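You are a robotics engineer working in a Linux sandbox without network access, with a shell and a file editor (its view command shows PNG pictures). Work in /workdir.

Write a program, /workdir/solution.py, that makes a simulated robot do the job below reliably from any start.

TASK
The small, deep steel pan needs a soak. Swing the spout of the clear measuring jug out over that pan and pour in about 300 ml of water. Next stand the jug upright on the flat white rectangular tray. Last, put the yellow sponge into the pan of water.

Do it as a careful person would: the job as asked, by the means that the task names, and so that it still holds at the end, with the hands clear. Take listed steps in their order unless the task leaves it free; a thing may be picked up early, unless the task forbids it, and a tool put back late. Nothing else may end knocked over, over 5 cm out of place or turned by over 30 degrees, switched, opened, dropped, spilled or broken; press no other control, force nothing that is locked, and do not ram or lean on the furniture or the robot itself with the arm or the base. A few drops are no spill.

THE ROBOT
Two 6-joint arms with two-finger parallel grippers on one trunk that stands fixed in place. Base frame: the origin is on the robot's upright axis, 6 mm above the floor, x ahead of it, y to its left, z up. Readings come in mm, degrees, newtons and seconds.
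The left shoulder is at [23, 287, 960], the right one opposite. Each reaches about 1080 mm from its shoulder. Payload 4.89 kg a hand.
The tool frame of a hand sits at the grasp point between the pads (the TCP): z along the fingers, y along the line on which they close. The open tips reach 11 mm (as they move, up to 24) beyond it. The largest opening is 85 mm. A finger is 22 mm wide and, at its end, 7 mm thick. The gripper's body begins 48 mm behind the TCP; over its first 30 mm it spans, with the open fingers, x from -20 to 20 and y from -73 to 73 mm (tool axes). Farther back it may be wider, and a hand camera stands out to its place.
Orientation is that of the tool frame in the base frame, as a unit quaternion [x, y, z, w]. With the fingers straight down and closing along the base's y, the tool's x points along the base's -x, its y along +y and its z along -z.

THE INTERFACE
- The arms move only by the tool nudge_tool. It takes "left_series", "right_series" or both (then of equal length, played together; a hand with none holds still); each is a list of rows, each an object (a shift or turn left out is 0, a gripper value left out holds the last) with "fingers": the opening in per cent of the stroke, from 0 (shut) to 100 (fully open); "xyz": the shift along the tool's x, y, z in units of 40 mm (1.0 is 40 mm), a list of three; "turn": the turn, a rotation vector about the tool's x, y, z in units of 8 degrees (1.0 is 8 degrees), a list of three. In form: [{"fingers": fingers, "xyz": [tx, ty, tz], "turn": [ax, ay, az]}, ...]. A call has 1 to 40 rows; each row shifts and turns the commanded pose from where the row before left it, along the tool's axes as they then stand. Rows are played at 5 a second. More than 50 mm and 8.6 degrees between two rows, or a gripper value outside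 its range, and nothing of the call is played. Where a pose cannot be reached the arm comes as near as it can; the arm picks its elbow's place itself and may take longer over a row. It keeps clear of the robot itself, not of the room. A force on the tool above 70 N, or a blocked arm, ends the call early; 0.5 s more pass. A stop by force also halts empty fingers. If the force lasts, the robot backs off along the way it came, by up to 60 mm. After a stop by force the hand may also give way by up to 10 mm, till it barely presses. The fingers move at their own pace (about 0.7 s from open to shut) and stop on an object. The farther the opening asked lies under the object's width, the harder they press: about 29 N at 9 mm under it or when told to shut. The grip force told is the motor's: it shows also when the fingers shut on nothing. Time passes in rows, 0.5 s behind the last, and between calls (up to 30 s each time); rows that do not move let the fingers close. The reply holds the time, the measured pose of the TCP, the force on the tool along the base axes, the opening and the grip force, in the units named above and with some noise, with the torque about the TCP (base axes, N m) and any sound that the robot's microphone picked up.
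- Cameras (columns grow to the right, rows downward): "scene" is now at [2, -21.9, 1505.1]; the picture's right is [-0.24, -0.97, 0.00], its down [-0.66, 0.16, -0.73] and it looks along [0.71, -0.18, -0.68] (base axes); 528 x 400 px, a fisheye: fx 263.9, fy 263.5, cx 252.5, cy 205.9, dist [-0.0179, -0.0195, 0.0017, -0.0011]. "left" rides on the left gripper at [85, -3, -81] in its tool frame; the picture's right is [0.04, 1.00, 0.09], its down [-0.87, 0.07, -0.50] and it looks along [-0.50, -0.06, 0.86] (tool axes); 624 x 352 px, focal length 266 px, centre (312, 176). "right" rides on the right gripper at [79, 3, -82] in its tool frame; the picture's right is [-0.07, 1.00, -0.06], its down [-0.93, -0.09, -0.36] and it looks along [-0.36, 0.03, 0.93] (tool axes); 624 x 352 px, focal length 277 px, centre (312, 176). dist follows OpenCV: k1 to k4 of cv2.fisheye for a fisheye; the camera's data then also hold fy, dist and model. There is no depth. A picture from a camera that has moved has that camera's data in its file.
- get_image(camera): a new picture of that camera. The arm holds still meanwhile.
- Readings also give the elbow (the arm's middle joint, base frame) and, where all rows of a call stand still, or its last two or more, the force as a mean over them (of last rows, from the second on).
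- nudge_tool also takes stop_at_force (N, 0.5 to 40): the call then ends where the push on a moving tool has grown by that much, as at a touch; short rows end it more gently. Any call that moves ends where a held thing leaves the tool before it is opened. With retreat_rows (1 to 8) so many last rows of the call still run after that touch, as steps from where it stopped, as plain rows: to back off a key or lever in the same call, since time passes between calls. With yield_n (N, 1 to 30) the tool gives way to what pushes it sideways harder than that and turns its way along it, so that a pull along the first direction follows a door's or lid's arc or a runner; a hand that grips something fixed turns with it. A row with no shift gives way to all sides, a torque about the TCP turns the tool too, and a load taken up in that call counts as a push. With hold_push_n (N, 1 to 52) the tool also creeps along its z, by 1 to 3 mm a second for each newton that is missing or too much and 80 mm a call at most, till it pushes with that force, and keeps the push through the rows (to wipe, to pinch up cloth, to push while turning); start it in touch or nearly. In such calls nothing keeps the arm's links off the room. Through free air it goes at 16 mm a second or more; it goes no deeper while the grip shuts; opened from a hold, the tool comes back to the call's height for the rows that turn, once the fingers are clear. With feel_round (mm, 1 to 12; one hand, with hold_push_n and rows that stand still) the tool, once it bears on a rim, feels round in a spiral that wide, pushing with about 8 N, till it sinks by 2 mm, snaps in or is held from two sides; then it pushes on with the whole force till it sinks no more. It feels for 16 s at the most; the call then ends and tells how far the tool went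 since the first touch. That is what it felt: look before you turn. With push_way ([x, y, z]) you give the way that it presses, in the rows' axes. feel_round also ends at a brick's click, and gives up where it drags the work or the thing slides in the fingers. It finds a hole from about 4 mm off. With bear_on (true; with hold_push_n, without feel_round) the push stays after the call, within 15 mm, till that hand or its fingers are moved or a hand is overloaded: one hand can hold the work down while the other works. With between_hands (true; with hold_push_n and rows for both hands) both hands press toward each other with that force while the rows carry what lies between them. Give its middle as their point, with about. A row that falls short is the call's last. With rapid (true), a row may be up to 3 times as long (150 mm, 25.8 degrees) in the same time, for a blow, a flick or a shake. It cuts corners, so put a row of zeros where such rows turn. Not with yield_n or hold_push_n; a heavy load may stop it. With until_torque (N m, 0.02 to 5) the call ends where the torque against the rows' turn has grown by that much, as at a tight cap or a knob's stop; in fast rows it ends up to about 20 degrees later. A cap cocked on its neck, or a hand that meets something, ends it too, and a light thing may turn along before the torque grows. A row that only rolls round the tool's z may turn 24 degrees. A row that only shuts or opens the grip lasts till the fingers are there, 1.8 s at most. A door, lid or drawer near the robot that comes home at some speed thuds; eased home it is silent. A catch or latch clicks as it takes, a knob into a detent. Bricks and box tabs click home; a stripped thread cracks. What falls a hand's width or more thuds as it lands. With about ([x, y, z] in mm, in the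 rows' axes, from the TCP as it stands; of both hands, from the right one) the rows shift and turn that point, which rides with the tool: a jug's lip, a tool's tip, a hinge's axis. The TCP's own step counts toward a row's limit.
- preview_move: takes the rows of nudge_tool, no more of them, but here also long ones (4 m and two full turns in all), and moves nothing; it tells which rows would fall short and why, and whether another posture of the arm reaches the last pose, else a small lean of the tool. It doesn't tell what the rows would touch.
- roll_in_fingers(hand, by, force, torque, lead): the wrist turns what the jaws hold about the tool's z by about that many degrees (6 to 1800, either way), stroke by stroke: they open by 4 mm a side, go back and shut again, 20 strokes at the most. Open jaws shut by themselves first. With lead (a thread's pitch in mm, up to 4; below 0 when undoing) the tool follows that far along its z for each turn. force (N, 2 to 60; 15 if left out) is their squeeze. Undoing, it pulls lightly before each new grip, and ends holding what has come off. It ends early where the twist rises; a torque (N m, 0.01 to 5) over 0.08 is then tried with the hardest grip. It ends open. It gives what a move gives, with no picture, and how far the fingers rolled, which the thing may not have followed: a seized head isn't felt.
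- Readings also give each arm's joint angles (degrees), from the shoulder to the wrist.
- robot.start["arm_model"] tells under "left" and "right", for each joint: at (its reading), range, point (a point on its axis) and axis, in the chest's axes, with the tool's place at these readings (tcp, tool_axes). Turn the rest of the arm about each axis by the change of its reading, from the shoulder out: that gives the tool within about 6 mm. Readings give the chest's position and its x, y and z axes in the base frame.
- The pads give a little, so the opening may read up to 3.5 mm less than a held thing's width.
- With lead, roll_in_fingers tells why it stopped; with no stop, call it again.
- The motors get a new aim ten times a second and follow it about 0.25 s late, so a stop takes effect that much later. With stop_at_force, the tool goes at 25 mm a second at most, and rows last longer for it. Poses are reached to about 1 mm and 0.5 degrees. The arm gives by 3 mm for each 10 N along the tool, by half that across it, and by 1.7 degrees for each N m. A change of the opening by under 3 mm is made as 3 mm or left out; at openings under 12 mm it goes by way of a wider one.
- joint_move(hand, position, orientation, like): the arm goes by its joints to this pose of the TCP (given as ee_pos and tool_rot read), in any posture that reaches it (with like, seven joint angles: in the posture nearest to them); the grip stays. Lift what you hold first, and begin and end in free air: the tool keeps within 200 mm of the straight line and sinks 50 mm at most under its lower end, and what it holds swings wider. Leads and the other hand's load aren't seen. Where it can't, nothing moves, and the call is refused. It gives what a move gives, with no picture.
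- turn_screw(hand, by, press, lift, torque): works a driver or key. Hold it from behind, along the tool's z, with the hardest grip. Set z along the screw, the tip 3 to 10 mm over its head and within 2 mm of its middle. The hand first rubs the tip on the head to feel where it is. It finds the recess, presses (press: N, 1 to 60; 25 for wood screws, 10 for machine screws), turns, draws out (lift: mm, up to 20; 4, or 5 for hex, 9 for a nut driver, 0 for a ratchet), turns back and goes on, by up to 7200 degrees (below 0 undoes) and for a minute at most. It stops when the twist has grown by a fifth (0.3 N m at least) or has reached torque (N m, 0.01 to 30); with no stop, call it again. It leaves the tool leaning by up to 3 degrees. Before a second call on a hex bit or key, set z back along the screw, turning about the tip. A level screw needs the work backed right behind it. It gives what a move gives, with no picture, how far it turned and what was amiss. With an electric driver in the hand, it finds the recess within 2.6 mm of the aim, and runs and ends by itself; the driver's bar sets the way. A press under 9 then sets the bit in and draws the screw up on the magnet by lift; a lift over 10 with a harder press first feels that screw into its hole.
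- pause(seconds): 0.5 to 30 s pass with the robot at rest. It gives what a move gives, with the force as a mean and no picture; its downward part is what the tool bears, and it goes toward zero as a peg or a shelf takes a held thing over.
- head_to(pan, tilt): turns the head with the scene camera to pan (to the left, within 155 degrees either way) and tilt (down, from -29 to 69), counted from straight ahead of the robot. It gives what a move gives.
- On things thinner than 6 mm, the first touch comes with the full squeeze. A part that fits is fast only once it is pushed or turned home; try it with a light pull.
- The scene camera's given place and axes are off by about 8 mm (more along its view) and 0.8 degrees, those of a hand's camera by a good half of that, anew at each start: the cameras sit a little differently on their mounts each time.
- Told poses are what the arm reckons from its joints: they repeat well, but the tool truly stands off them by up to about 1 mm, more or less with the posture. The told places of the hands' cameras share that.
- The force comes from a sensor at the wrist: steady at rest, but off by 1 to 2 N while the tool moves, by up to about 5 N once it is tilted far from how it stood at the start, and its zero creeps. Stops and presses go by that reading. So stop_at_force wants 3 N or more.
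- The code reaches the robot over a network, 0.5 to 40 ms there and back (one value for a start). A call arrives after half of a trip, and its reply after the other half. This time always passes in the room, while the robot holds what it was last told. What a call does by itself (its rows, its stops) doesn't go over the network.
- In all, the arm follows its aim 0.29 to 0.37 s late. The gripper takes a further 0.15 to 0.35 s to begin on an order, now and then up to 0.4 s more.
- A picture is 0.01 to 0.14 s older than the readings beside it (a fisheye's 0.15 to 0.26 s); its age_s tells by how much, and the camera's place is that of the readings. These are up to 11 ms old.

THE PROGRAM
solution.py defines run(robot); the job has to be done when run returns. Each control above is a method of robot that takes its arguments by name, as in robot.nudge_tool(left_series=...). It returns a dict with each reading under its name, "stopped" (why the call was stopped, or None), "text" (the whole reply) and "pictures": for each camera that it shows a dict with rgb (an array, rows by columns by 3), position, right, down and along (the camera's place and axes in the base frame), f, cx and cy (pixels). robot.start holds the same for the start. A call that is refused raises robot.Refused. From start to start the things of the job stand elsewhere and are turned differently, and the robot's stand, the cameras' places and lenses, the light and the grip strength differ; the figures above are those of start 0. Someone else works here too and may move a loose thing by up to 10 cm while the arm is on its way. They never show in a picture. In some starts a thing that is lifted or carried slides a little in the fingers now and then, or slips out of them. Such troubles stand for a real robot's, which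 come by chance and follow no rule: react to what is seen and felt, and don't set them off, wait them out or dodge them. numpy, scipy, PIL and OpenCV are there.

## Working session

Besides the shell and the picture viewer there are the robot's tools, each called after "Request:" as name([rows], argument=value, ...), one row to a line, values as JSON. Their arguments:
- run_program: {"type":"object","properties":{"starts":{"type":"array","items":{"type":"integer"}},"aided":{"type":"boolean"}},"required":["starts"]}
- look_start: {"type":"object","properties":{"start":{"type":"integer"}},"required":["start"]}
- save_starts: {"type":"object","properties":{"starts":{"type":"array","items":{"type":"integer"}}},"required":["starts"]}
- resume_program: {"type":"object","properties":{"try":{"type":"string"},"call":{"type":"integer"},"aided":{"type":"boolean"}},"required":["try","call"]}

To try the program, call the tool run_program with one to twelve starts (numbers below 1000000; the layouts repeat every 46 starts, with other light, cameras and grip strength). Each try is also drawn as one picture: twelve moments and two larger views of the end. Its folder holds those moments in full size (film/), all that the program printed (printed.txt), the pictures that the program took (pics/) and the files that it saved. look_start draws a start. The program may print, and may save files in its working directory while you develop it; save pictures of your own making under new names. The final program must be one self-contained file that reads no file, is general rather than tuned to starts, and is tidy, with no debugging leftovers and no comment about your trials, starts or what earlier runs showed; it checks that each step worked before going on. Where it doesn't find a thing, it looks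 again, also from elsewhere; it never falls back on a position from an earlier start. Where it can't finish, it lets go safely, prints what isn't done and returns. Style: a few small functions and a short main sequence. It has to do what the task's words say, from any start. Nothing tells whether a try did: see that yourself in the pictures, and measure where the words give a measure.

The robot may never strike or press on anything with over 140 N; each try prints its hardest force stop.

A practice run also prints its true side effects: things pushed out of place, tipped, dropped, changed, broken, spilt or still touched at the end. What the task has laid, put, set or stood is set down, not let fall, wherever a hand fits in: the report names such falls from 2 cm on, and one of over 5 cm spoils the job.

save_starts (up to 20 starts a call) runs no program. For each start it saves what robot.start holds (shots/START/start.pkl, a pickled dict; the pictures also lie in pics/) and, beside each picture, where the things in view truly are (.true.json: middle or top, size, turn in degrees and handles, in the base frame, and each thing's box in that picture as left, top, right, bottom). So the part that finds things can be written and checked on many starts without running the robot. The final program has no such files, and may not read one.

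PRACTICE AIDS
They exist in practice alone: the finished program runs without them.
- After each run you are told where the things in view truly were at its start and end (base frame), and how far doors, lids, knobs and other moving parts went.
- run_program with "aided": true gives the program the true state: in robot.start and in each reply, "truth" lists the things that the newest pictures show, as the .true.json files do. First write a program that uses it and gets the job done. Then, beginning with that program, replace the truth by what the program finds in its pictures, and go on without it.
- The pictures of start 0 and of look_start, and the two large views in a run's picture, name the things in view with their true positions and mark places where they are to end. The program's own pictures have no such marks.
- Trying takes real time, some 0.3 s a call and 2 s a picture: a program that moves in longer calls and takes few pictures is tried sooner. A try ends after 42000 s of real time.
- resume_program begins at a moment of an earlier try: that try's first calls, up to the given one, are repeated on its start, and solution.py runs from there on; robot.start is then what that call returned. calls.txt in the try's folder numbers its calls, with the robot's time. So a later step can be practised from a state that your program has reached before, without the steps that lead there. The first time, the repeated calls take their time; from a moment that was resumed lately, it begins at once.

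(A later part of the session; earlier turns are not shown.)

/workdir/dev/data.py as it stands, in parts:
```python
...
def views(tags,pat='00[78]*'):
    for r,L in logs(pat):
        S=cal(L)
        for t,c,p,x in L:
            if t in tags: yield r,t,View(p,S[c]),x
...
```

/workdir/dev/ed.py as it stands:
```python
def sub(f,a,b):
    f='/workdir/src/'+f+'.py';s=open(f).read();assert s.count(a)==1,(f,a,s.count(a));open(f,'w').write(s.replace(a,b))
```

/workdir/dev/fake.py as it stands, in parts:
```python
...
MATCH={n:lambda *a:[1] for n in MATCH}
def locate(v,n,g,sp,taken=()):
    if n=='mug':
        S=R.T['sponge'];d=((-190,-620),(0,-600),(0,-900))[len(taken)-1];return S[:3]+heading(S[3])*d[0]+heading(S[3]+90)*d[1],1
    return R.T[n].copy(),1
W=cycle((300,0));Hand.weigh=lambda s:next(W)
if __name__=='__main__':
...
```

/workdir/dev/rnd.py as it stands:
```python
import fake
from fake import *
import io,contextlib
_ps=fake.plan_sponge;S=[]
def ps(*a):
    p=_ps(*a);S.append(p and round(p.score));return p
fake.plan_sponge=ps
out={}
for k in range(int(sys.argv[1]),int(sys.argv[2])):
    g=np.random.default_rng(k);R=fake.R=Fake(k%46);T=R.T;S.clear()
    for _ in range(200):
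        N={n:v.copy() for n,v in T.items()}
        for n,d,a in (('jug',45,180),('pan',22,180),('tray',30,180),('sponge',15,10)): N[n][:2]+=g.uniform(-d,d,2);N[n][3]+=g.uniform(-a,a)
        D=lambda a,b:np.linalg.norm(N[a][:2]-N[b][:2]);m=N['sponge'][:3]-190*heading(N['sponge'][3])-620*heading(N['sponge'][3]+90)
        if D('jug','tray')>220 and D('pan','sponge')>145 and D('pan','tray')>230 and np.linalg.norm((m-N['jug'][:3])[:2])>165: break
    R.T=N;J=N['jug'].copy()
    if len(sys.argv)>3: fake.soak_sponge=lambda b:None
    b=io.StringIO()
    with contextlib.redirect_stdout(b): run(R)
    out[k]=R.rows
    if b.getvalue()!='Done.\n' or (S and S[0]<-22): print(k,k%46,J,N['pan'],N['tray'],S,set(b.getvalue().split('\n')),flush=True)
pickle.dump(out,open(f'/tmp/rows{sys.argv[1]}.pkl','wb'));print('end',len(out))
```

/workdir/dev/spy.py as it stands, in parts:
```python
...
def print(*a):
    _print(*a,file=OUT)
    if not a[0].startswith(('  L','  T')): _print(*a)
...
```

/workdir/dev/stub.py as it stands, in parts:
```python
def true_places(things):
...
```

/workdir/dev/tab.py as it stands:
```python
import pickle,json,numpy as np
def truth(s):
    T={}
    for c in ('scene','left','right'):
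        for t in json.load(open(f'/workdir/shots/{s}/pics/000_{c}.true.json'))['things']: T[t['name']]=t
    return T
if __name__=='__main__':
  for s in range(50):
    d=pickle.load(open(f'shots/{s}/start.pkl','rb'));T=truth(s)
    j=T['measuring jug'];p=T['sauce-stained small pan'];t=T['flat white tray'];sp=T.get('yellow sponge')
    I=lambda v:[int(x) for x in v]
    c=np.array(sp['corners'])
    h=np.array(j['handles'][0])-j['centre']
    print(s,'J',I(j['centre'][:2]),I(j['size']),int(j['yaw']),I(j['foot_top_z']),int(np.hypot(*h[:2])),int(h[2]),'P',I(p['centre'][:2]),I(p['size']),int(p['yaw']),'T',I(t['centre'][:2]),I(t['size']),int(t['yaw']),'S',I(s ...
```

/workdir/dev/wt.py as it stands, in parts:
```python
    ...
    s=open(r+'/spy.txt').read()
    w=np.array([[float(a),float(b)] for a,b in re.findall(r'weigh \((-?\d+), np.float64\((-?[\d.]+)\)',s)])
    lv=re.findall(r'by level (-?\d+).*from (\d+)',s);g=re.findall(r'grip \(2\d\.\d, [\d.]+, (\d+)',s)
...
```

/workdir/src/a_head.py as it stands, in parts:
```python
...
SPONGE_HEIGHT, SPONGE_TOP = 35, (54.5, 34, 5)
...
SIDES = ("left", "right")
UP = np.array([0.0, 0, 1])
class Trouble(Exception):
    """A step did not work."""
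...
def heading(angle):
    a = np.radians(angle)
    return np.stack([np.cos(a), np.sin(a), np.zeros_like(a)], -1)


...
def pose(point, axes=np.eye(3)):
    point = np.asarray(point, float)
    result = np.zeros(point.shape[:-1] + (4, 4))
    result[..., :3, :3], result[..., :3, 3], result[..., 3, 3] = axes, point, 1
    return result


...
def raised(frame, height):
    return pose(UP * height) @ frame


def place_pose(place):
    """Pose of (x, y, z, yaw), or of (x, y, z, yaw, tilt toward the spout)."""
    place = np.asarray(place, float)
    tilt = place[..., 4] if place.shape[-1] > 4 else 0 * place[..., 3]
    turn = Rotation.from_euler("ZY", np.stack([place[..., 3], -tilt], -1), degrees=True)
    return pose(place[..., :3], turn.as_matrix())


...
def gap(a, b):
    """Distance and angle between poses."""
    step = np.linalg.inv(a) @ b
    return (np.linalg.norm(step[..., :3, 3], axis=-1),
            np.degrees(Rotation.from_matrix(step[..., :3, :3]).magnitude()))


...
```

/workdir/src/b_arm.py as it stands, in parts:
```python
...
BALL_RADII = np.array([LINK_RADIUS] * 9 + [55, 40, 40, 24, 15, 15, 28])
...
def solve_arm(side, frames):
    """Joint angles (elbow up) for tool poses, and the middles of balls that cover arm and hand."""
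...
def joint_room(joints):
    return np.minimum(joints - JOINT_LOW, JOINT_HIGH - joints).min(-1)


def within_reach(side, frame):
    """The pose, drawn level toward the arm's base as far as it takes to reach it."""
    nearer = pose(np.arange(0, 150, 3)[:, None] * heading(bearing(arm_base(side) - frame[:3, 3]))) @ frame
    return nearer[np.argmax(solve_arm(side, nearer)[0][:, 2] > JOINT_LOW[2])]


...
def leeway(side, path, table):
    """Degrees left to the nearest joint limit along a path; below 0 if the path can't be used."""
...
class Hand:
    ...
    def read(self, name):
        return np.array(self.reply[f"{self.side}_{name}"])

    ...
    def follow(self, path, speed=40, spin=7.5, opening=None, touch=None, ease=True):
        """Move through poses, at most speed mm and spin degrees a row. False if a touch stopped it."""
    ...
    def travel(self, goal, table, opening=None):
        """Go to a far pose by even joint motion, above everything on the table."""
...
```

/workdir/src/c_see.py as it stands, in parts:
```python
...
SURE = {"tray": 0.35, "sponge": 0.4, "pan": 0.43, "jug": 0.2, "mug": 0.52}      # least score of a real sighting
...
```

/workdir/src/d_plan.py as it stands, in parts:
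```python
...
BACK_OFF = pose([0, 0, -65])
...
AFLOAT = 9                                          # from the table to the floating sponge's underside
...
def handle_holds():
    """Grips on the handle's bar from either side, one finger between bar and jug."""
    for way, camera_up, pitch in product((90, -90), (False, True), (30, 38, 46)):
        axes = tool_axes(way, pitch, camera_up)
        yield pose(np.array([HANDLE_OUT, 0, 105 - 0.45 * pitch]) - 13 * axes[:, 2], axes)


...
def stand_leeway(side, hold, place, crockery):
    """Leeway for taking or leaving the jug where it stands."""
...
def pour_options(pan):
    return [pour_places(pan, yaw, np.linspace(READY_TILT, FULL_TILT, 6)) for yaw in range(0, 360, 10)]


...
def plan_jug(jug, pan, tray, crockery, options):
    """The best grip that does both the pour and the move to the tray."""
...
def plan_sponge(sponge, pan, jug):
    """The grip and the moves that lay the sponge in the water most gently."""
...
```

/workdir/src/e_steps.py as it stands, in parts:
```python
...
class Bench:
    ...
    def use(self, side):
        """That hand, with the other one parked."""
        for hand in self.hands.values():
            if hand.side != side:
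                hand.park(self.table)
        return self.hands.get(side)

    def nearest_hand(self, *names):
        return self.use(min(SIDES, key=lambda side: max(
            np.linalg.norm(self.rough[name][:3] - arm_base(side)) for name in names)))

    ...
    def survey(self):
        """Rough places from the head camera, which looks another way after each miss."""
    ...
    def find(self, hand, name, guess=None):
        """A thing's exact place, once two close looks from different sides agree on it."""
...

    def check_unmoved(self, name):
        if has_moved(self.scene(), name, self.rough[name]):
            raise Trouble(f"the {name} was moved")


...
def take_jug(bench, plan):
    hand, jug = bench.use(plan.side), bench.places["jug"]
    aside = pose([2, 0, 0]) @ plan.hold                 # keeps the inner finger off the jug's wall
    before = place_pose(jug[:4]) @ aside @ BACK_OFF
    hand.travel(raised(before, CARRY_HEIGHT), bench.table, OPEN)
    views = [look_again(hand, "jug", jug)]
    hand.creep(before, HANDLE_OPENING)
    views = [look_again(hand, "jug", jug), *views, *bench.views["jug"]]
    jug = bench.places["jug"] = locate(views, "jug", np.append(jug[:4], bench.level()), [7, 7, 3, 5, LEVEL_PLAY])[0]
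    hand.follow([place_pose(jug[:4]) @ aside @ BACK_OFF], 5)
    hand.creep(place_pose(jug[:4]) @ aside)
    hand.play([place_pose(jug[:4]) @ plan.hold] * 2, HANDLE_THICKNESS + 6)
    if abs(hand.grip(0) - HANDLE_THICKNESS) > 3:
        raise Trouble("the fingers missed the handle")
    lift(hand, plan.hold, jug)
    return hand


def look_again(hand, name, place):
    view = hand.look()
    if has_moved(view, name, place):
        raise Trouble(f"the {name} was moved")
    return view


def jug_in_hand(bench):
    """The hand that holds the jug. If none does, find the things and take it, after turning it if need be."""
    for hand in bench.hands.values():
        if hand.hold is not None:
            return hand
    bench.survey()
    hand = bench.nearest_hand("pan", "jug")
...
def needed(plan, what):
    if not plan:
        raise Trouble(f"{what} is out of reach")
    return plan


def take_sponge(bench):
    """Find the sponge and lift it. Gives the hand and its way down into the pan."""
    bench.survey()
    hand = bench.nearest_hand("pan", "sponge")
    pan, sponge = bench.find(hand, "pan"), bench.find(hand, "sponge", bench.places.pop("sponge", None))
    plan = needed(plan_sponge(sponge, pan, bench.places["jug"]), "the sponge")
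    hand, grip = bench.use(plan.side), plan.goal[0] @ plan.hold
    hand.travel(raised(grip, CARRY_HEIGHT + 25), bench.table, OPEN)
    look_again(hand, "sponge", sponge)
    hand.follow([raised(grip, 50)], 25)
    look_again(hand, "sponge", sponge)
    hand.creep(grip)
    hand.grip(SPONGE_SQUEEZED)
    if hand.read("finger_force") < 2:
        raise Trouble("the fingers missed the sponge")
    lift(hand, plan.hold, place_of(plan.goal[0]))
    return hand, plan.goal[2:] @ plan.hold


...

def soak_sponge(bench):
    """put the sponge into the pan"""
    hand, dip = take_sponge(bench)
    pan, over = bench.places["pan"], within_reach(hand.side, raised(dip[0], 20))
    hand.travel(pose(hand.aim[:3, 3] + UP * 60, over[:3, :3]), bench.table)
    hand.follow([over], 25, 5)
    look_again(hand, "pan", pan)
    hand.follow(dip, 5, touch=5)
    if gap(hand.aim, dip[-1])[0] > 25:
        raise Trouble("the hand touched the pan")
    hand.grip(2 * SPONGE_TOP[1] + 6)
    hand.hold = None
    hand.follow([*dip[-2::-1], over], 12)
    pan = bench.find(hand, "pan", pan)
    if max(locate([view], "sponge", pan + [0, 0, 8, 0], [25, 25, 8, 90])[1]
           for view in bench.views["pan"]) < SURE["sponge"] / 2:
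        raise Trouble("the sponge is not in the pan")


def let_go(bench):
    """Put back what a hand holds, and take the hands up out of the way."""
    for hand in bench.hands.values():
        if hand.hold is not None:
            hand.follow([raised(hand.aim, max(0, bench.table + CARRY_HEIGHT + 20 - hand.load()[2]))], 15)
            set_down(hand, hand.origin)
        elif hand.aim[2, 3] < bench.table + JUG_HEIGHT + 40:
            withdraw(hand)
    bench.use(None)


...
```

```bash
cd /workdir/dev; python3 - <<'E'
from ed import sub
sub('e_steps','''    def check_unmoved(self''','''    def sponge_in_pan(self, hand, guess=None):
        pan = self.find(hand, "pan", guess)
        return locate(self.views["pan"], "sponge", pan + [0, 0, AFLOAT, 0], [40, 40, 8, 90])[1] > SURE["sponge"] / 2

    def check_unmoved(self''')
sub('e_steps','''def take_sponge(bench):
    """Find the sponge and lift it. Gives the hand and its way down into the pan."""
    bench.survey()
    hand = bench.nearest_hand("pan", "sponge")
    pan, sponge = bench.find(hand, "pan"), bench.find(hand, "sponge", bench.places.pop("sponge", None))
    plan = needed(plan_sponge(sponge, pan, bench.places["jug"]), "the sponge")
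    hand, grip = bench.use(plan.side), plan.goal[0] @ plan.hold
''','''def take_sponge(bench, plan):
    hand, sponge, grip = bench.use(plan.side), bench.places["sponge"], plan.goal[0] @ plan.hold
''')
sub('e_steps','''    return hand, plan.goal[2:] @ plan.hold
''','''    return hand


def lay_in_pan(hand, dip, pan):
    """Turn the held sponge, lower it through the poses of the dip, let go and come back out."""
    over = within_reach(hand.side, raised(dip[0], 20))
    hand.travel(pose(hand.aim[:3, 3] + UP * 60, over[:3, :3]), pan[2])
    hand.follow([over], 25, 5)
    look_again(hand, "pan", pan)
    hand.follow(dip, 5, touch=5)
    if gap(hand.aim, dip[-1])[0] > 25:
        raise Trouble("the hand touched the pan")
    hand.grip(2 * SPONGE_TOP[1] + 6)
    hand.hold = None
    hand.follow([*dip[-2::-1], over], 12)
''')
s=open('../src/e_steps.py').read();i=s.index('def soak_sponge');j=s.index('def let_go')
open('../src/e_steps.py','w').write(s[:i]+'''def soak_sponge(bench):
    """put the sponge into the pan"""
    bench.survey()
    hand = bench.nearest_hand("pan", "sponge")
    if bench.sponge_in_pan(hand):
        return
    pan, sponge = bench.places["pan"], bench.find(hand, "sponge")
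    plan = needed(plan_sponge(sponge, pan, bench.places["jug"]), "the sponge")
    hand = take_sponge(bench, plan)
    lay_in_pan(hand, plan.goal[2:] @ plan.hold, pan)
    if not bench.sponge_in_pan(hand, pan):
        raise Trouble("the sponge is not in the pan")


'''+s[j:])
s=open('fake.py').read()
s=s.replace("def locate(v,n,g,sp,taken=()):\n","def locate(v,n,g,sp,taken=(),apart=0):\n    if sp[0]==40: return g,np.linalg.norm(R.T[n][:2]-g[:2])<45\n").replace("cycle((300,0))","cycle((300,105,0))")
open('fake.py','w').write(s)
E
(timeout 500 python3 rnd.py 0 184 nosponge > /tmp/a.txt 2>&1) & timeout 540 python3 rnd.py 200 246 > /tmp/b.txt 2>&1; wait; cat /tmp/a.txt /tmp/b.txt
```

```text
Traceback (most recent call last):
  File "/workdir/dev/rnd.py", line 19, in <module>
    with contextlib.redirect_stdout(b): run(R)
                                        ~~~^^^
  File "<string>", line 287, in run
TypeError: sequence item 2: expected str instance, NoneType found
207 23 [ 726. -289.  880.  308.   58.] [908. -72. 880.  92.] [652.  16. 880. 181.] [] {'', "Trouble: the jug's handle is out of reach.", 'Not done: pour the water into the pan; stand the jug on the tray; put the sponge into the pan.'}
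229 45 [ 718. -239.  872. -340.   58.] [1003.   93.  872. -184.] [ 604.  164.  872. -137.] [] {'', "Trouble: the jug's handle is out of reach.", 'Not done: pour the water into the pan; stand the jug on the tray; put the sponge into the pan.'}
230 0 [ 591. -304.  874.  214.   58.] [1034.  -36.  874.   96.] [627.  10. 874. 117.] [-34] {'', 'Done.'}
235 5 [ 720. -213.  874.    7.   58.] [ 959.  131.  874. -209.] [585.  84. 874. -72.] [] {'', "Trouble: the jug's handle is out of reach.", 'Not done: pour the water into the pan; stand the jug on the tray; put the sponge into the pan.'}
244 14 [ 618. -284.  884.  -42.   58.] [1000.   -1.  884. -157.] [628.  -9. 884.  77.] [-24] {'', 'Done.'}
end 46
```

```bash
cd /workdir/dev; sed -i 's/fake.soak_sponge=lambda b:None/fake.soak_sponge=lambda b:None;fake.soak_sponge.__doc__=""/' rnd.py
cat > t26.py <<'E'
import fake
from fake import *
def case(k,jug,pan,tray):
    S=true_places(truth(k).values())['sponge'];cr=[np.append(pan[:2],115)]+[np.append((S[:3]+heading(S[3])*a+heading(S[3]+90)*b)[:2],66) for a,b in ((-190,-620),(0,-600),(0,-900))]
    jug,pan,tray=map(np.array,(jug,pan,tray));opt=pour_options(pan);print(k,jug,cr)
    for side,hold in product(SIDES,handle_holds()):
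        grip=place_pose(jug)@hold;path=np.array([raised(grip@BACK_OFF,140),grip@BACK_OFF,grip,raised(grip,140)]);J,B=solve_arm(side,path)
        print(' ',side,hold[:3,2]*10,'up' if hold[2,0]>0 else 'dn',round(stand_leeway(side,hold,jug,cr)),round(leeway(side,path,jug[2])),J[2],round(joint_room(J).min()),(B[...,2]-BALL_RADII-jug[2]).min(0)[6:])
    print([(y,(p.side[0],round(p.score))) for y in range(0,360,20) if (p:=plan_jug(np.array([*jug[:3],y]),pan,tray,cr,opt))])
case(23,[726,-289,880,308.],[908,-72,880,92.],[652,16,880,181.])
case(45,[718,-239,872,20.],[1003,93,872,-184.],[604,164,872,-137.])
case(5,[720,-213,874,7.],[959,131,874,-209.],[585,84,874,-72.])
print([(k,*true_places(truth(k).values())['jug'][[0,1,3]].round()) for k in range(46)].__repr__().replace('np.float64',''))
E
python3 t26.py
```

```text
23 [ 726. -289.  880.  308.] [array([908, -72, 115]), array([ 625., -523.,   66.]), array([ 816., -523.,   66.]), array([ 783., -822.,   66.])]
  left [ 0.  9. -5.] dn -99 -99 [ 52.  82.   0.  82. 150.  90.] -10 [169. 169. 169. 170. 143. 116. 159. 116. 116.  41.]
  left [ 0.  8. -6.] dn -99 -99 [ 51.  80.   0.  82. 142.  88.] -10 [192. 192. 192. 198. 161. 127. 165. 121. 121.  56.]
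  left [ 0.  7. -7.] dn -99 -10 [ 50.  79.   0.  82. 134.  87.] -10 [214. 214. 213. 222. 176. 136. 169. 125. 125.  72.]
  left [ 0.  9. -5.] up -99 -99 [ 52.  82.   0.  82. 150. -90.] -10 [169. 169. 169. 170. 143. 116.  87. 116. 116. 193.]
  left [ 0.  8. -6.] up -99 -99 [ 51.  80.   0.  82. 142. -92.] -10 [192. 192. 192. 198. 161. 127.  99. 121. 121. 195.]
  left [ 0.  7. -7.] up -10 -10 [ 50.  79.   0.  82. 134. -93.] -10 [214. 214. 213. 222. 176. 136. 111. 125. 125. 194.]
  left [ 0. -9. -5.] dn -99 -99 [  29.   79.    0.   45.   37. -131.] -10 [225. 225. 239. 170. 143. 116. 159. 116. 116.  41.]
  left [ 0. -8. -6.] dn -10 -10 [  30.   78.    0.   53.   43. -124.] -10 [238. 238. 249. 198. 161. 127. 165. 121. 121.  56.]
  left [ 0. -7. -7.] dn -10 -10 [  31.   78.    0.   58.   50. -118.] -10 [250. 250. 259. 222. 176. 136. 169. 125. 125.  72.]
  left [ 0. -9. -5.] up -99 -99 [29. 79.  0. 45. 37. 49.] -10 [225. 225. 239. 170. 143. 116.  87. 116. 116. 193.]
  left [ 0. -8. -6.] up -10 -10 [30. 78.  0. 53. 43. 56.] -10 [238. 238. 249. 198. 161. 127.  99. 121. 121. 195.]
  left [ 0. -7. -7.] up -10 -10 [31. 78.  0. 58. 50. 62.] -10 [250. 250. 259. 222. 176. 136. 111. 125. 125. 194.]
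  right [ 0.  9. -5.] dn -99 -99 [-22.  29. 110. 180.  41. -41.] 18 [104. 104.  88. 170. 143. 116. 159. 116. 116.  41.]
  right [ 0.  8. -6.] dn -99 25 [-20.  26. 107. 168.  48. -45.] 25 [139. 139. 125. 198. 161. 127. 165. 121. 121.  56.]
  right [ 0.  7. -7.] dn -99 33 [-18.  25. 104. 157.  55. -47.] 33 [171. 171. 159. 222. 176. 136. 169. 125. 125.  72.]
  right [ 0.  9. -5.] up -99 -99 [-22.  29. 110. 180.  41. 139.] 18 [104. 104.  88. 170. 143. 116.  87. 116. 116. 193.]
  right [ 0.  8. -6.] up 25 25 [-20.  26. 107. 168.  48. 135.] 25 [139. 139. 125. 198. 161. 127.  99. 121. 121. 195.]
  right [ 0.  7. -7.] up 33 33 [-18.  25. 104. 157.  55. 133.] 33 [171. 171. 159. 222. 176. 136. 111. 125. 125. 194.]
  right [ 0. -9. -5.] dn -99 -99 [  4.  75.   0.  20. 119. 161.] -10 [251. 251. 271. 170. 143. 116. 159. 116. 116.  41.]
  right [ 0. -8. -6.] dn -10 -10 [  3.  74.   0.  28. 117. 157.] -10 [267. 267. 285. 198. 161. 127. 165. 121. 121.  56.]
  right [ 0. -7. -7.] dn -10 -10 [  2.  73.   0.  35. 114. 152.] -10 [279. 279. 295. 222. 176. 136. 169. 125. 125.  72.]
  right [ 0. -9. -5.] up -99 -99 [  4.  75.   0.  20. 119. -19.] -10 [251. 251. 271. 170. 143. 116.  87. 116. 116. 193.]
  right [ 0. -8. -6.] up -10 -10 [  3.  74.   0.  28. 117. -23.] -10 [267. 267. 285. 198. 161. 127.  99. 121. 121. 195.]
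  right [ 0. -7. -7.] up -10 -10 [  2.  73.   0.  35. 114. -28.] -10 [279. 279. 295. 222. 176. 136. 111. 125. 125. 194.]
[(20, ('r', 19)), (40, ('r', 22)), (60, ('r', 24)), (80, ('r', 25)), (100, ('r', 25)), (120, ('r', 25)), (140, ('r', 24)), (160, ('r', 24)), (180, ('l', 24)), (200, ('l', 24)), (220, ('l', 24)), (240, ('l', 24))]
45 [ 718. -239.  872.   20.] [array([1003,   93,  115]), array([ 698., -408.,   66.]), array([ 884., -364.,   66.]), array([ 921., -662.,   66.])]
  left [ 0.  9. -5.] dn -99 -99 [ 39.  79.   0.  23. 117. 163.] -10 [252. 252. 273. 170. 143. 116. 159. 116. 116.  41.]
  left [ 0.  8. -6.] dn -99 -10 [ 38.  78.   0.  31. 114. 159.] -10 [269. 269. 287. 198. 161. 127. 165. 121. 121.  56.]
  left [ 0.  7. -7.] dn -99 -10 [ 38.  77.   0.  38. 112. 155.] -10 [281. 281. 297. 222. 176. 136. 169. 125. 125.  72.]
  left [ 0.  9. -5.] up -99 -99 [ 39.  79.   0.  23. 117. -17.] -10 [252. 252. 273. 170. 143. 116.  87. 116. 116. 193.]
  left [ 0.  8. -6.] up -10 -10 [ 38.  78.   0.  31. 114. -21.] -10 [269. 269. 287. 198. 161. 127.  99. 121. 121. 195.]
  left [ 0.  7. -7.] up -10 -10 [ 38.  77.   0.  38. 112. -25.] -10 [281. 281. 297. 222. 176. 136. 111. 125. 125. 194.]
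  left [ 0. -9. -5.] dn -99 -99 [ 22.  58.  57. 165.  50. -29.] 28 [ 93.  93.  74. 170. 143. 116. 159. 116. 116.  41.]
  left [ 0. -8. -6.] dn 33 33 [ 23.  57.  54. 152.  55. -33.] 33 [129. 129. 112. 198. 161. 127. 165. 121. 121.  56.]
  left [ 0. -7. -7.] dn 25 25 [ 24.  57.  49. 140.  60. -36.] 25 [162. 162. 148. 222. 176. 136. 169. 125. 125.  72.]
  left [ 0. -9. -5.] up -99 -99 [ 22.  58.  57. 165.  50. 151.] 18 [ 93.  93.  74. 170. 143. 116.  87. 116. 116. 193.]
  left [ 0. -8. -6.] up 22 22 [ 23.  57.  54. 152.  55. 147.] 22 [129. 129. 112. 198. 161. 127.  99. 121. 121. 195.]
  left [ 0. -7. -7.] up 25 25 [ 24.  57.  49. 140.  60. 144.] 25 [162. 162. 148. 222. 176. 136. 111. 125. 125. 194.]
  right [ 0.  9. -5.] dn -99 -99 [  -9.   55.   42.   57.   41. -138.] -10 [233. 233. 249. 170. 143. 116. 159. 116. 116.  41.]
  right [ 0.  8. -6.] dn -99 -10 [  -8.   51.   47.   68.   46. -130.] -10 [246. 246. 259. 198. 161. 127. 165. 121. 121.  56.]
  right [ 0.  7. -7.] dn -99 -10 [  -6.   49.   50.   76.   51. -124.] -10 [257. 257. 267. 222. 176. 136. 169. 125. 125.  72.]
  right [ 0.  9. -5.] up -99 -99 [-9. 55. 42. 57. 41. 42.] -10 [233. 233. 249. 170. 143. 116.  87. 116. 116. 193.]
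  right [ 0.  8. -6.] up -10 -10 [-8. 51. 47. 68. 46. 50.] -10 [246. 246. 259. 198. 161. 127.  99. 121. 121. 195.]
  right [ 0.  7. -7.] up -10 -10 [-6. 49. 50. 76. 51. 56.] -10 [257. 257. 267. 222. 176. 136. 111. 125. 125. 194.]
  right [ 0. -9. -5.] dn -99 -99 [ 22.  48.  63. 107. 150.  95.] 4 [176. 176. 178. 170. 143. 116. 159. 116. 116.  41.]
  right [ 0. -8. -6.] dn 12 12 [ 21.  47.  63. 109. 142.  91.] 12 [197. 197. 197. 198. 161. 127. 165. 121. 121.  56.]
  right [ 0. -7. -7.] dn 20 20 [ 19.  45.  63. 109. 134.  89.] 20 [216. 216. 216. 222. 176. 136. 169. 125. 125.  72.]
  right [ 0. -9. -5.] up -99 -99 [ 22.  48.  63. 107. 150. -85.] 4 [176. 176. 178. 170. 143. 116.  87. 116. 116. 193.]
  right [ 0. -8. -6.] up 12 12 [ 21.  47.  63. 109. 142. -89.] 12 [197. 197. 197. 198. 161. 127.  99. 121. 121. 195.]
  right [ 0. -7. -7.] up 20 20 [ 19.  45.  63. 109. 134. -91.] 20 [216. 216. 216. 222. 176. 136. 111. 125. 125. 194.]
[(160, ('l', 17)), (180, ('l', 19)), (200, ('l', 19)), (220, ('l', 20)), (240, ('l', 20)), (260, ('l', 16))]
5 [ 720. -213.  874.    7.] [array([959, 131, 115]), array([ 639., -410.,   66.]), array([ 828., -380.,   66.]), array([ 844., -680.,   66.])]
  left [ 0.  9. -5.] dn -99 -99 [ 40.  79.   0.  27. 126. 155.] -10 [248. 248. 267. 170. 143. 116. 159. 116. 116.  41.]
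  left [ 0.  8. -6.] dn -99 -10 [ 40.  78.   0.  35. 123. 150.] -10 [263. 263. 280. 198. 161. 127. 165. 121. 121.  56.]
  left [ 0.  7. -7.] dn -99 -10 [ 39.  77.   0.  42. 119. 145.] -10 [275. 275. 289. 222. 176. 136. 169. 125. 125.  72.]
  left [ 0.  9. -5.] up -99 -99 [ 40.  79.   0.  27. 126. -25.] -10 [248. 248. 267. 170. 143. 116.  87. 116. 116. 193.]
  left [ 0.  8. -6.] up -10 -10 [ 40.  78.   0.  35. 123. -30.] -10 [263. 263. 280. 198. 161. 127.  99. 121. 121. 195.]
  left [ 0.  7. -7.] up -10 -10 [ 39.  77.   0.  42. 119. -35.] -10 [275. 275. 289. 222. 176. 136. 111. 125. 125. 194.]
  left [ 0. -9. -5.] dn -99 -99 [ 20.  61.  48. 148.  39. -45.] 17 [108. 108.  92. 170. 143. 116. 159. 116. 116.  41.]
  left [ 0. -8. -6.] dn 21 21 [ 21.  60.  45. 136.  46. -49.] 21 [144. 144. 131. 198. 161. 127. 165. 121. 121.  56.]
  left [ 0. -7. -7.] dn 8 8 [ 22.  61.  39. 125.  53. -52.] 8 [175. 175. 164. 222. 176. 136. 169. 125. 125.  72.]
  left [ 0. -9. -5.] up -99 -99 [ 20.  61.  48. 148.  39. 135.] 17 [108. 108.  92. 170. 143. 116.  87. 116. 116. 193.]
  left [ 0. -8. -6.] up 21 21 [ 21.  60.  45. 136.  46. 131.] 21 [144. 144. 131. 198. 161. 127.  99. 121. 121. 195.]
  left [ 0. -7. -7.] up 8 8 [ 22.  61.  39. 125.  53. 128.] 8 [175. 175. 164. 222. 176. 136. 111. 125. 125. 194.]
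  right [ 0.  9. -5.] dn -99 -99 [ -10.   46.   61.   80.   34. -121.] 14 [214. 214. 225. 170. 143. 116. 159. 116. 116.  41.]
  right [ 0.  8. -6.] dn -99 21 [  -8.   45.   62.   88.   41. -114.] 21 [227. 227. 235. 198. 161. 127. 165. 121. 121.  56.]
  right [ 0.  7. -7.] dn -99 24 [  -7.   43.   62.   93.   48. -109.] 24 [240. 240. 246. 222. 176. 136. 169. 125. 125.  72.]
  right [ 0.  9. -5.] up -99 -99 [-10.  46.  61.  80.  34.  59.] 14 [214. 214. 225. 170. 143. 116.  87. 116. 116. 193.]
  right [ 0.  8. -6.] up 21 21 [-8. 45. 62. 88. 41. 66.] 21 [227. 227. 235. 198. 161. 127.  99. 121. 121. 195.]
  right [ 0.  7. -7.] up 24 24 [-7. 43. 62. 93. 48. 71.] 24 [240. 240. 246. 222. 176. 136. 111. 125. 125. 194.]
  right [ 0. -9. -5.] dn -99 -99 [ 22.  58.  40.  74. 147. 118.] -10 [210. 210. 220. 170. 143. 116. 159. 116. 116.  41.]
  right [ 0. -8. -6.] dn -10 -10 [ 21.  55.  43.  82. 140. 111.] -10 [224. 224. 231. 198. 161. 127. 165. 121. 121.  56.]
  right [ 0. -7. -7.] dn -10 -10 [ 19.  52.  46.  87. 133. 106.] -10 [237. 237. 242. 222. 176. 136. 169. 125. 125.  72.]
  right [ 0. -9. -5.] up -99 -99 [ 22.  58.  40.  74. 147. -62.] -10 [210. 210. 220. 170. 143. 116.  87. 116. 116. 193.]
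  right [ 0. -8. -6.] up -10 -10 [ 21.  55.  43.  82. 140. -69.] -10 [224. 224. 231. 198. 161. 127.  99. 121. 121. 195.]
  right [ 0. -7. -7.] up -10 -10 [ 19.  52.  46.  87. 133. -74.] -10 [237. 237. 242. 222. 176. 136. 111. 125. 125. 194.]
[(160, ('l', 20)), (180, ('l', 22)), (200, ('l', 24)), (220, ('l', 24)), (240, ('l', 25)), (260, ('l', 25))]
[(0, (635.0), (-305.0), (65.0)), (1, (658.0), (-103.0), (113.0)), (2, (654.0), (-112.0), (-49.0)), (3, (593.0), (-334.0), (-4.0)), (4, (610.0), (-268.0), (-122.0)), (5, (720.0), (-174.0), (163.0)), (6, (679.0), (196.0), (-22.0)), (7, (642.0), (-234.0), (55.0)), (8, (698.0), (-169.0), (-89.0)), (9, (509.0), (-336.0), (-30.0)), (10, (589.0), (-187.0), (79.0)), (11, (530.0), (-118.0), (-17.0)), (12, (632.0), (-237.0), (-11.0)), (13, (336.0), (-571.0), (-164.0)), (14, (655.0), (-280.0), (16.0)), (15, (665.0), (-214.0), (-7.0)), (16, (598.0), (-344.0), (-145.0)), (17, (543.0), (-215.0), (-134.0)), (18, (501.0), (-310.0), (43.0)), (19, (575.0), (-417.0), (98.0)), (20, (609.0), (-274.0), (-75.0)), (21, (524.0), (-277.0), (-123.0)), (22, (664.0), (-157.0), (175.0)), (23, (746.0), (-289.0), (170.0)), (24, (582.0), (-245.0), (-4.0)), (25, (547.0), (-233.0), (141.0)), (26, (605.0), (-174.0), (153.0)), (27, (601.0), (-301.0), (9.0)), (28, (563.0), (-224.0), (-129.0)), (29, (698.0), (-180.0), (-141.0)), (30, (648.0), (-293.0), (169.0)), (31, (667.0), (-214.0), (-28.0)), (32, (613.0), (-146.0), (-163.0)), (33, (605.0), (-284.0), (129.0)), (34, (577.0), (-277.0), (-56.0)), (35, (523.0), (-232.0), (-31.0)), (36, (624.0), (-305.0), (142.0)), (37, (607.0), (-400.0), (156.0)), (38, (569.0), (-335.0), (-12.0)), (39, (600.0), (-274.0), (169.0)), (40, (687.0), (247.0), (107.0)), (41, (629.0), (-287.0), (81.0)), (42, (553.0), (-222.0), (82.0)), (43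, (534.0), (-229.0), (77.0)), (44, (749.0), (-81.0), (126.0)), (45, (684.0), (-277.0), (-162.0))]
```

```bash
cd /workdir; ls; ls src dev runs; cat build.sh; wc -l src/*.py solution.py
```

```text
build.sh
dev
pics
runs
shots
solution.py
src
start0
dev:
amount.py
base0.py
clear.py
d_plan_old.py
data.py
ed.py
fake.py
kin0.py
mont.py
p1.py
p2.py
p3.py
p4.py
plantest.py
reach.py
rect.py
rnd.py
show.py
shown.py
solution_018.py
spots.py
spy.py
src_v1
stub.py
t1.py
t10.py
t11.py
t12.py
t13.py
t14.py
t15.py
t16.py
t17.py
t18.py
t19.py
t2.py
t20.py
t21.py
t22.py
t23.py
t24.py
t25.py
t26.py
t3.py
t4.py
t5.py
t6.py
t7.py
t8.py
t9.py
tab.py
wt.py
x1.py

runs:
004_start22
005_start22
006_start22
006_start5003
007_start0
007_start20
007_start22
008_start1
008_start11
008_start13
008_start14
008_start16
008_start21
008_start27
008_start3
008_start33
008_start42
008_start6
008_start9
009_start0
009_start13
009_start42
010_start42
011_start42
012_start42
013_start42
014_start42
015_start1001
016_start0
016_start1
016_start14
016_start23
016_start24
016_start31
016_start33
016_start35
016_start41
016_start42
016_start45
016_start9
017_start100
017_start102
017_start103
017_start104
017_start24
017_start41
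017_start94
017_start95
017_start96
017_start97
017_start98
017_start99
018_start105
018_start107
018_start108
018_start109
018_start110
018_start111
018_start112
018_start113
018_start114
018_start117
018_start118
018_start119

src:
a_head.py
b_arm.py
c_see.py
d_plan.py
e_steps.py
#!/bin/sh
cd /workdir
cat src/a_head.py src/b_arm.py src/c_see.py src/d_plan.py src/e_steps.py > solution.py
[ "$1" = spy ] && cat dev/stub.py dev/spy.py >> solution.py
python3 -m py_compile solution.py && rm -rf __pycache__; wc -l solution.py
  102 src/a_head.py
  195 src/b_arm.py
  206 src/c_see.py
  214 src/d_plan.py
  287 src/e_steps.py
  996 solution.py
 2000 total
```

```bash
cd /workdir; cat src/a_head.py src/b_arm.py
```

```text
"""Pour 300 ml from the jug into the small pan, stand the jug on the tray, put the sponge in the pan.

Lengths are mm, angles degrees, poses 4x4 matrices in the base frame. A thing's place is
(x, y, z, yaw) of the middle of its foot; the jug's x axis runs from its spout to its handle.
"""
from collections import namedtuple
from itertools import cycle, product

import cv2
import numpy as np
from scipy.spatial.transform import Rotation, Slerp

POUR_ML = 300
TABLE_GUESS = 880                       # only starts the search; the cameras give the true height
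JUG_HEIGHT, JUG_RIM, JUG_FOOT = 145, 60, 52
JUG_OUTLINE = (86, JUG_RIM, JUG_RIM)    # from spout to handle: half length, half width, corner radius
SPOUT = np.array([-70.0, 0, JUG_HEIGHT])
JUG_BORE, JUG_FLOOR = (49.3, 56.9), 6   # inner radius at foot and rim; thickness of the bottom
HANDLE = [[62, 0, 133.6], [83.5, 0, 133.6], [91, 0, 129.5], [96.6, 0, 120], [94.3, 0, 30]]
HANDLE_THICKNESS, HANDLE_OPENING, SPONGE_SQUEEZED = 10, 28, 40
HANDLE_OUT = 96                         # from the jug's axis to the middle of the handle's bar
PAN_HEIGHT, PAN_FLANGE = 100, (96, 89, 30)
PAN_MOUTH, PAN_FOOT = (85.5, 78.5, 20), (80, 73, 18)
TRAY_HEIGHT, TRAY_EDGE = 12, (98, 128, 12)
SPONGE_HEIGHT, SPONGE_TOP = 35, (54.5, 34, 5)
MUG_HEIGHT, MUG_RADIUS = 85, 36
CARRY_HEIGHT = 140                      # clears the crockery and the pan, even if the load slides down
READY_TILT, FULL_TILT = 25, 78
SIDES = ("left", "right")
UP = np.array([0.0, 0, 1])


class Trouble(Exception):
    """A step did not work."""


# ---------------------------------------------------------------- geometry

def heading(angle):
    a = np.radians(angle)
    return np.stack([np.cos(a), np.sin(a), np.zeros_like(a)], -1)


def bearing(vector):
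    return np.degrees(np.arctan2(vector[..., 1], vector[..., 0]))


def wrap(angle, period=360):
    return (angle + period / 2) % period - period / 2


def dot(a, b):
    return np.sum(a * b, -1)


def pose(point, axes=np.eye(3)):
    point = np.asarray(point, float)
    result = np.zeros(point.shape[:-1] + (4, 4))
    result[..., :3, :3], result[..., :3, 3], result[..., 3, 3] = axes, point, 1
    return result


def apply(frame, points):
    return points @ np.swapaxes(frame[..., :3, :3], -1, -2) + frame[..., None, :3, 3]


def raised(frame, height):
    return pose(UP * height) @ frame


def place_pose(place):
    """Pose of (x, y, z, yaw), or of (x, y, z, yaw, tilt toward the spout)."""
    place = np.asarray(place, float)
    tilt = place[..., 4] if place.shape[-1] > 4 else 0 * place[..., 3]
    turn = Rotation.from_euler("ZY", np.stack([place[..., 3], -tilt], -1), degrees=True)
    return pose(place[..., :3], turn.as_matrix())


def place_of(frame):
    return np.array([*frame[:3, 3], bearing(frame[:3, 0]), np.degrees(np.arcsin(frame[2, 0]))])


def tool_axes(way, pitch, camera_up=False):
    """Fingers pointing along a heading, pitched down, closing level."""
    z = heading(way) * np.cos(np.radians(pitch)) - UP * np.sin(np.radians(pitch))
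    y = heading(way - 90 if camera_up else way + 90)
    return np.column_stack([np.cross(y, z), y, z])


def gap(a, b):
    """Distance and angle between poses."""
    step = np.linalg.inv(a) @ b
    return (np.linalg.norm(step[..., :3, 3], axis=-1),
            np.degrees(Rotation.from_matrix(step[..., :3, :3]).magnitude()))


def outside(points, shape):
    """Signed distance from a rounded rectangle."""
    d = np.abs(points[..., :2]) - np.array(shape[:2]) + shape[2]
    return np.linalg.norm(np.maximum(d, 0), axis=-1) + np.minimum(d.max(-1), 0) - shape[2]


# ---------------------------------------------------------------- arms

ARM_BASE = np.array([60.0, -420, 960])  # the right arm's; the left arm is its mirror image
UPPER_ARM, FOREARM, WRIST_ASIDE, WRIST_LINK, TOOL_LENGTH, LINK_RADIUS = 425, 392, 134, 100, 242, 50
JOINT_LOW = np.array([-150, -80, 10, 20, 20, -169])
JOINT_HIGH = np.array([150, 100, 156, 255, 154, 169])
PARKED = np.array([-15.0, -34, 68, 34, 90, 0])
PARKED_UPPER_ARM = np.linspace([95, -291, 960], [-128, -204, 1302], 6)
HAND_BALLS = np.array([[0, 0, -255], [0, 0, -170], [0, 0, -115], [-42, 0, -98], [0, 60, -65], [0, -60, -65],
                       [88, 0, -94]])   # in the tool frame; the last one covers the camera
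BALL_RADII = np.array([LINK_RADIUS] * 9 + [55, 40, 40, 24, 15, 15, 28])
GRIPPER_OUTLINE = np.array(
    [[x, y, z] for x in (-11, 11) for y, z in ((50, 16), (68, -26), (72, -40), (73, -55), (73, -80))]
    + [[x, 20, z] for x, z in ((-58, -118), (-58, -98), (-58, -79), (-39, -79), (-20, -64), (-20, -48),
                               (20, -48), (20, -64), (45, -78), (68, -78), (90, -78), (102, -100))])
OPEN = 85
SENSOR_BACK = 142                       # from the TCP to the wrist's force sensor


def mirrored(side, frames):
    flip = np.diag([1, -1 if side == "left" else 1, 1, 1])
    return flip @ frames @ flip


def arm_base(side):
    return mirrored(side, pose(ARM_BASE))[:3, 3]


def solve_arm(side, frames):
    """Joint angles (elbow up) for tool poses, and the middles of balls that cover arm and hand."""
    frames = mirrored(side, frames)
    x, y, z, point = (frames[..., :3, i] for i in range(4))
    wrist = point - TOOL_LENGTH * z - ARM_BASE
    out = np.maximum(np.linalg.norm(wrist[..., :2], axis=-1), WRIST_ASIDE)
    swing = bearing(wrist) - np.degrees(np.arcsin(WRIST_ASIDE / out))
    ahead, aside = heading(swing), heading(swing + 90)
    link = np.cross(z, aside)
    link /= np.linalg.norm(link, axis=-1, keepdims=True) + 1e-9
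    end = wrist - WRIST_LINK * link
    r, h = dot(end, ahead), end[..., 2]
    elbow = np.arccos(np.clip((r * r + h * h - UPPER_ARM ** 2 - FOREARM ** 2)
                              / (2 * UPPER_ARM * FOREARM), -1, 1))
    shoulder = np.arctan2(r, h) - np.arctan2(FOREARM * np.sin(elbow), UPPER_ARM + FOREARM * np.cos(elbow))
    nod = np.degrees(shoulder + elbow - np.arctan2(dot(link, ahead), link[..., 2])) + 90
    wag = np.arccos(np.clip(dot(z, aside), -1, 1))
    roll = np.arctan2(dot(link, y), -dot(link, x))
    joints = [swing, np.degrees(shoulder), np.degrees(elbow), wrap(nod - 100) + 100,
              np.degrees(wag), np.degrees(roll)]
    bend = UPPER_ARM * (ahead * np.sin(shoulder)[..., None] + UP * np.cos(shoulder)[..., None])
    links = [bend + 160 * aside - 10 * UP, *np.linspace(bend, end, 6), end + 60 * aside,
             end + WRIST_ASIDE * aside - 25 * link]
    balls = np.concatenate([np.stack(links, -2) + ARM_BASE, apply(frames, HAND_BALLS)], -2)
    return np.stack(joints, -1), balls * [1, -1 if side == "left" else 1, 1]


def tool_pose(side, joints):
    swing, shoulder, elbow, nod, wag, roll = joints
    aside = heading(swing + 90)

    def leaning(angle):
        return heading(swing) * np.sin(np.radians(angle)) + UP * np.cos(np.radians(angle))

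    link = leaning(shoulder + elbow - nod + 90)
    z = np.cross(aside, link) * np.sin(np.radians(wag)) + aside * np.cos(np.radians(wag))
    x = Rotation.from_rotvec(z * roll, degrees=True).apply(-link)
    point = (ARM_BASE + UPPER_ARM * leaning(shoulder) + FOREARM * leaning(shoulder + elbow)
             + WRIST_ASIDE * aside + WRIST_LINK * link + TOOL_LENGTH * z)
    return mirrored(side, pose(point, np.column_stack([x, np.cross(z, x), z])))


def joint_room(joints):
    return np.minimum(joints - JOINT_LOW, JOINT_HIGH - joints).min(-1)


def within_reach(side, frame):
    """The pose, drawn level toward the arm's base as far as it takes to reach it."""
    nearer = pose(np.arange(0, 150, 3)[:, None] * heading(bearing(arm_base(side) - frame[:3, 3]))) @ frame
    return nearer[np.argmax(solve_arm(side, nearer)[0][:, 2] > JOINT_LOW[2])]


def clearance(balls, place, shape, height):
    """Room between the arm's balls and a standing thing."""
    balls = apply(np.linalg.inv(place_pose(place[:4])), balls)
    return (np.hypot(outside(balls, shape).clip(0), (balls[..., 2] - height).clip(0)) - BALL_RADII).min(-1)


def leeway(side, path, table):
    """Degrees left to the nearest joint limit along a path; below 0 if the path can't be used."""
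    joints, balls = solve_arm(side, path)
    heights = (balls[..., 2] - BALL_RADII - table).min(0)
    other_arm = PARKED_UPPER_ARM * [1, 1 if side == "left" else -1, 1]
    if (heights[:-1].min() < 92 or heights[-1] < 42
            or np.linalg.norm(balls[:, :, None] - other_arm, axis=-1).min() < 2 * LINK_RADIUS + 15
            or np.abs(np.diff(joints, axis=0)).max(initial=0) > 60):
        return -99
    return joint_room(joints).min()


class Hand:
    """One arm, with the pose it was last told to take."""

    def __init__(self, robot, side):
        self.robot, self.side, self.reply = robot, side, robot.start
        self.aim = self.measured()
        self.mount = np.linalg.inv(self.aim) @ camera_pose(robot.start["pictures"][side])
        self.lens_fits = [lens_error(robot.start["pictures"][side], self.mount)]
        self.hold = self.origin = None      # the tool's pose in the held thing's frame; where that stood

    def read(self, name):
        return np.array(self.reply[f"{self.side}_{name}"])

    def measured(self):
        return pose(self.read("ee_pos"), Rotation.from_quat(self.read("tool_rot")).as_matrix())

    def look(self):
        picture = self.robot.get_image(camera=self.side)["pictures"][self.side]
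        if self.read("gripper_width") > OPEN - 1:
            self.lens_fits.append(lens_error(picture, self.mount))
        return View(picture, max(self.lens_fits, key=lambda fit: fit[1])[0])

    def play(self, frames, opening=None, touch=None):
        """One call through these poses. False if a touch stopped it."""
        rows = []
        for before, after in zip([self.aim, *frames], frames):
            step = np.linalg.inv(before) @ after
            turn = Rotation.from_matrix(step[:3, :3]).as_rotvec(degrees=True)
            rows.append({"xyz": (step[:3, 3] / 40).tolist(), "turn": (turn / 8).tolist()})
            if opening is not None:
                rows[-1]["fingers"] = min(100.0, 100 * opening / OPEN)
        options = {"stop_at_force": touch} if touch else {}
        self.reply = self.robot.nudge_tool(**{f"{self.side}_series": rows}, **options)
        distance, angle = gap(frames[-1], self.measured())
        astray = self.reply["stopped"] or distance > 5 or angle > 3
        self.aim = self.measured() if astray else frames[-1]
        if "left the tool" in (self.reply["stopped"] or ""):
            self.hold = None
            raise Trouble("the load slipped out of the fingers")
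        if not touch and (self.reply["stopped"] or distance > 15 or angle > 6):
            raise Trouble(f"the {self.side} arm fell short: {self.reply['stopped'] or 'out of reach'}")
        return not self.reply["stopped"]

    def follow(self, path, speed=40, spin=7.5, opening=None, touch=None, ease=True):
        """Move through poses, at most speed mm and spin degrees a row. False if a touch stopped it."""
        path = np.array([self.aim, *path])
        distance, angle = gap(path[:-1], path[1:])
        rows = np.cumsum([0, *(np.maximum(distance / speed, angle / spin) + 1e-6)])
        turning = Slerp(rows, Rotation.from_matrix(path[:, :3, :3]))
        ramp = 4 if ease and not touch else 1
        calls = int(np.ceil(rows[-1] / (40 - ramp)))
        count = int(np.ceil(rows[-1] / calls)) + ramp - 1
        pace = np.minimum(np.minimum(np.arange(1, count + 1), np.arange(count, 0, -1)), ramp)
        for call in range(calls):
            at = np.minimum((call + np.cumsum(pace) / pace.sum()) / calls, 1) * rows[-1]
            points = np.column_stack([np.interp(at, rows, path[:, i, 3]) for i in range(3)])
            if not self.play(pose(points, turning(at).as_matrix()), opening, touch):
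                return False
        return True

    def creep(self, goal, opening=None):
        """Move slowly to a pose that nothing should be in the way of."""
        if not self.follow([goal], 5, opening=opening, touch=6):
            raise Trouble("the hand touched something on its way in")

    def travel(self, goal, table, opening=None):
        """Go to a far pose by even joint motion, above everything on the table."""
        ends, _ = solve_arm(self.side, np.array([self.aim, within_reach(self.side, goal)]))
        path = np.array([tool_pose(self.side, joints) for joints in np.linspace(*ends, 30)])
        low = np.minimum(path[:, 2, 3] - 30, (solve_arm(self.side, path)[1][..., 2] - BALL_RADII).min(-1))
        floor = np.minimum(table + JUG_HEIGHT + 40, np.linspace(low[0], low[-1], 30))
        path[:, 2, 3] += np.maximum(floor - low, 0)
        self.follow([within_reach(self.side, frame) for frame in path[1:]], opening=opening)

    def park(self, table):
        goal = tool_pose(self.side, PARKED)
        if gap(self.aim, goal)[0] > 10:
            self.travel(goal, table)

    def grip(self, opening):
        """Set the fingers and give the opening they came to."""
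        self.play([self.aim] * 3, opening)
        return float(self.read("gripper_width"))

    def weigh(self):
        """The held jug's grams, up to a constant. The wrist's torque tells them better than its force."""
        sensor, moments = pose([0, 0, -SENSOR_BACK]), []
        for _ in range(8):
            self.reply = self.robot.pause(seconds=0.5)
            moments.append(1000 * self.read("torque") + SENSOR_BACK * np.cross(self.aim[:3, 2], self.read("mean force")))
        return np.mean(moments, axis=0) @ heading(self.load()[3]) / (self.hold @ sensor)[1, 3] / 0.00981

    def load(self):
        """The held thing's place."""
        return place_of(self.aim @ np.linalg.inv(self.hold))
```

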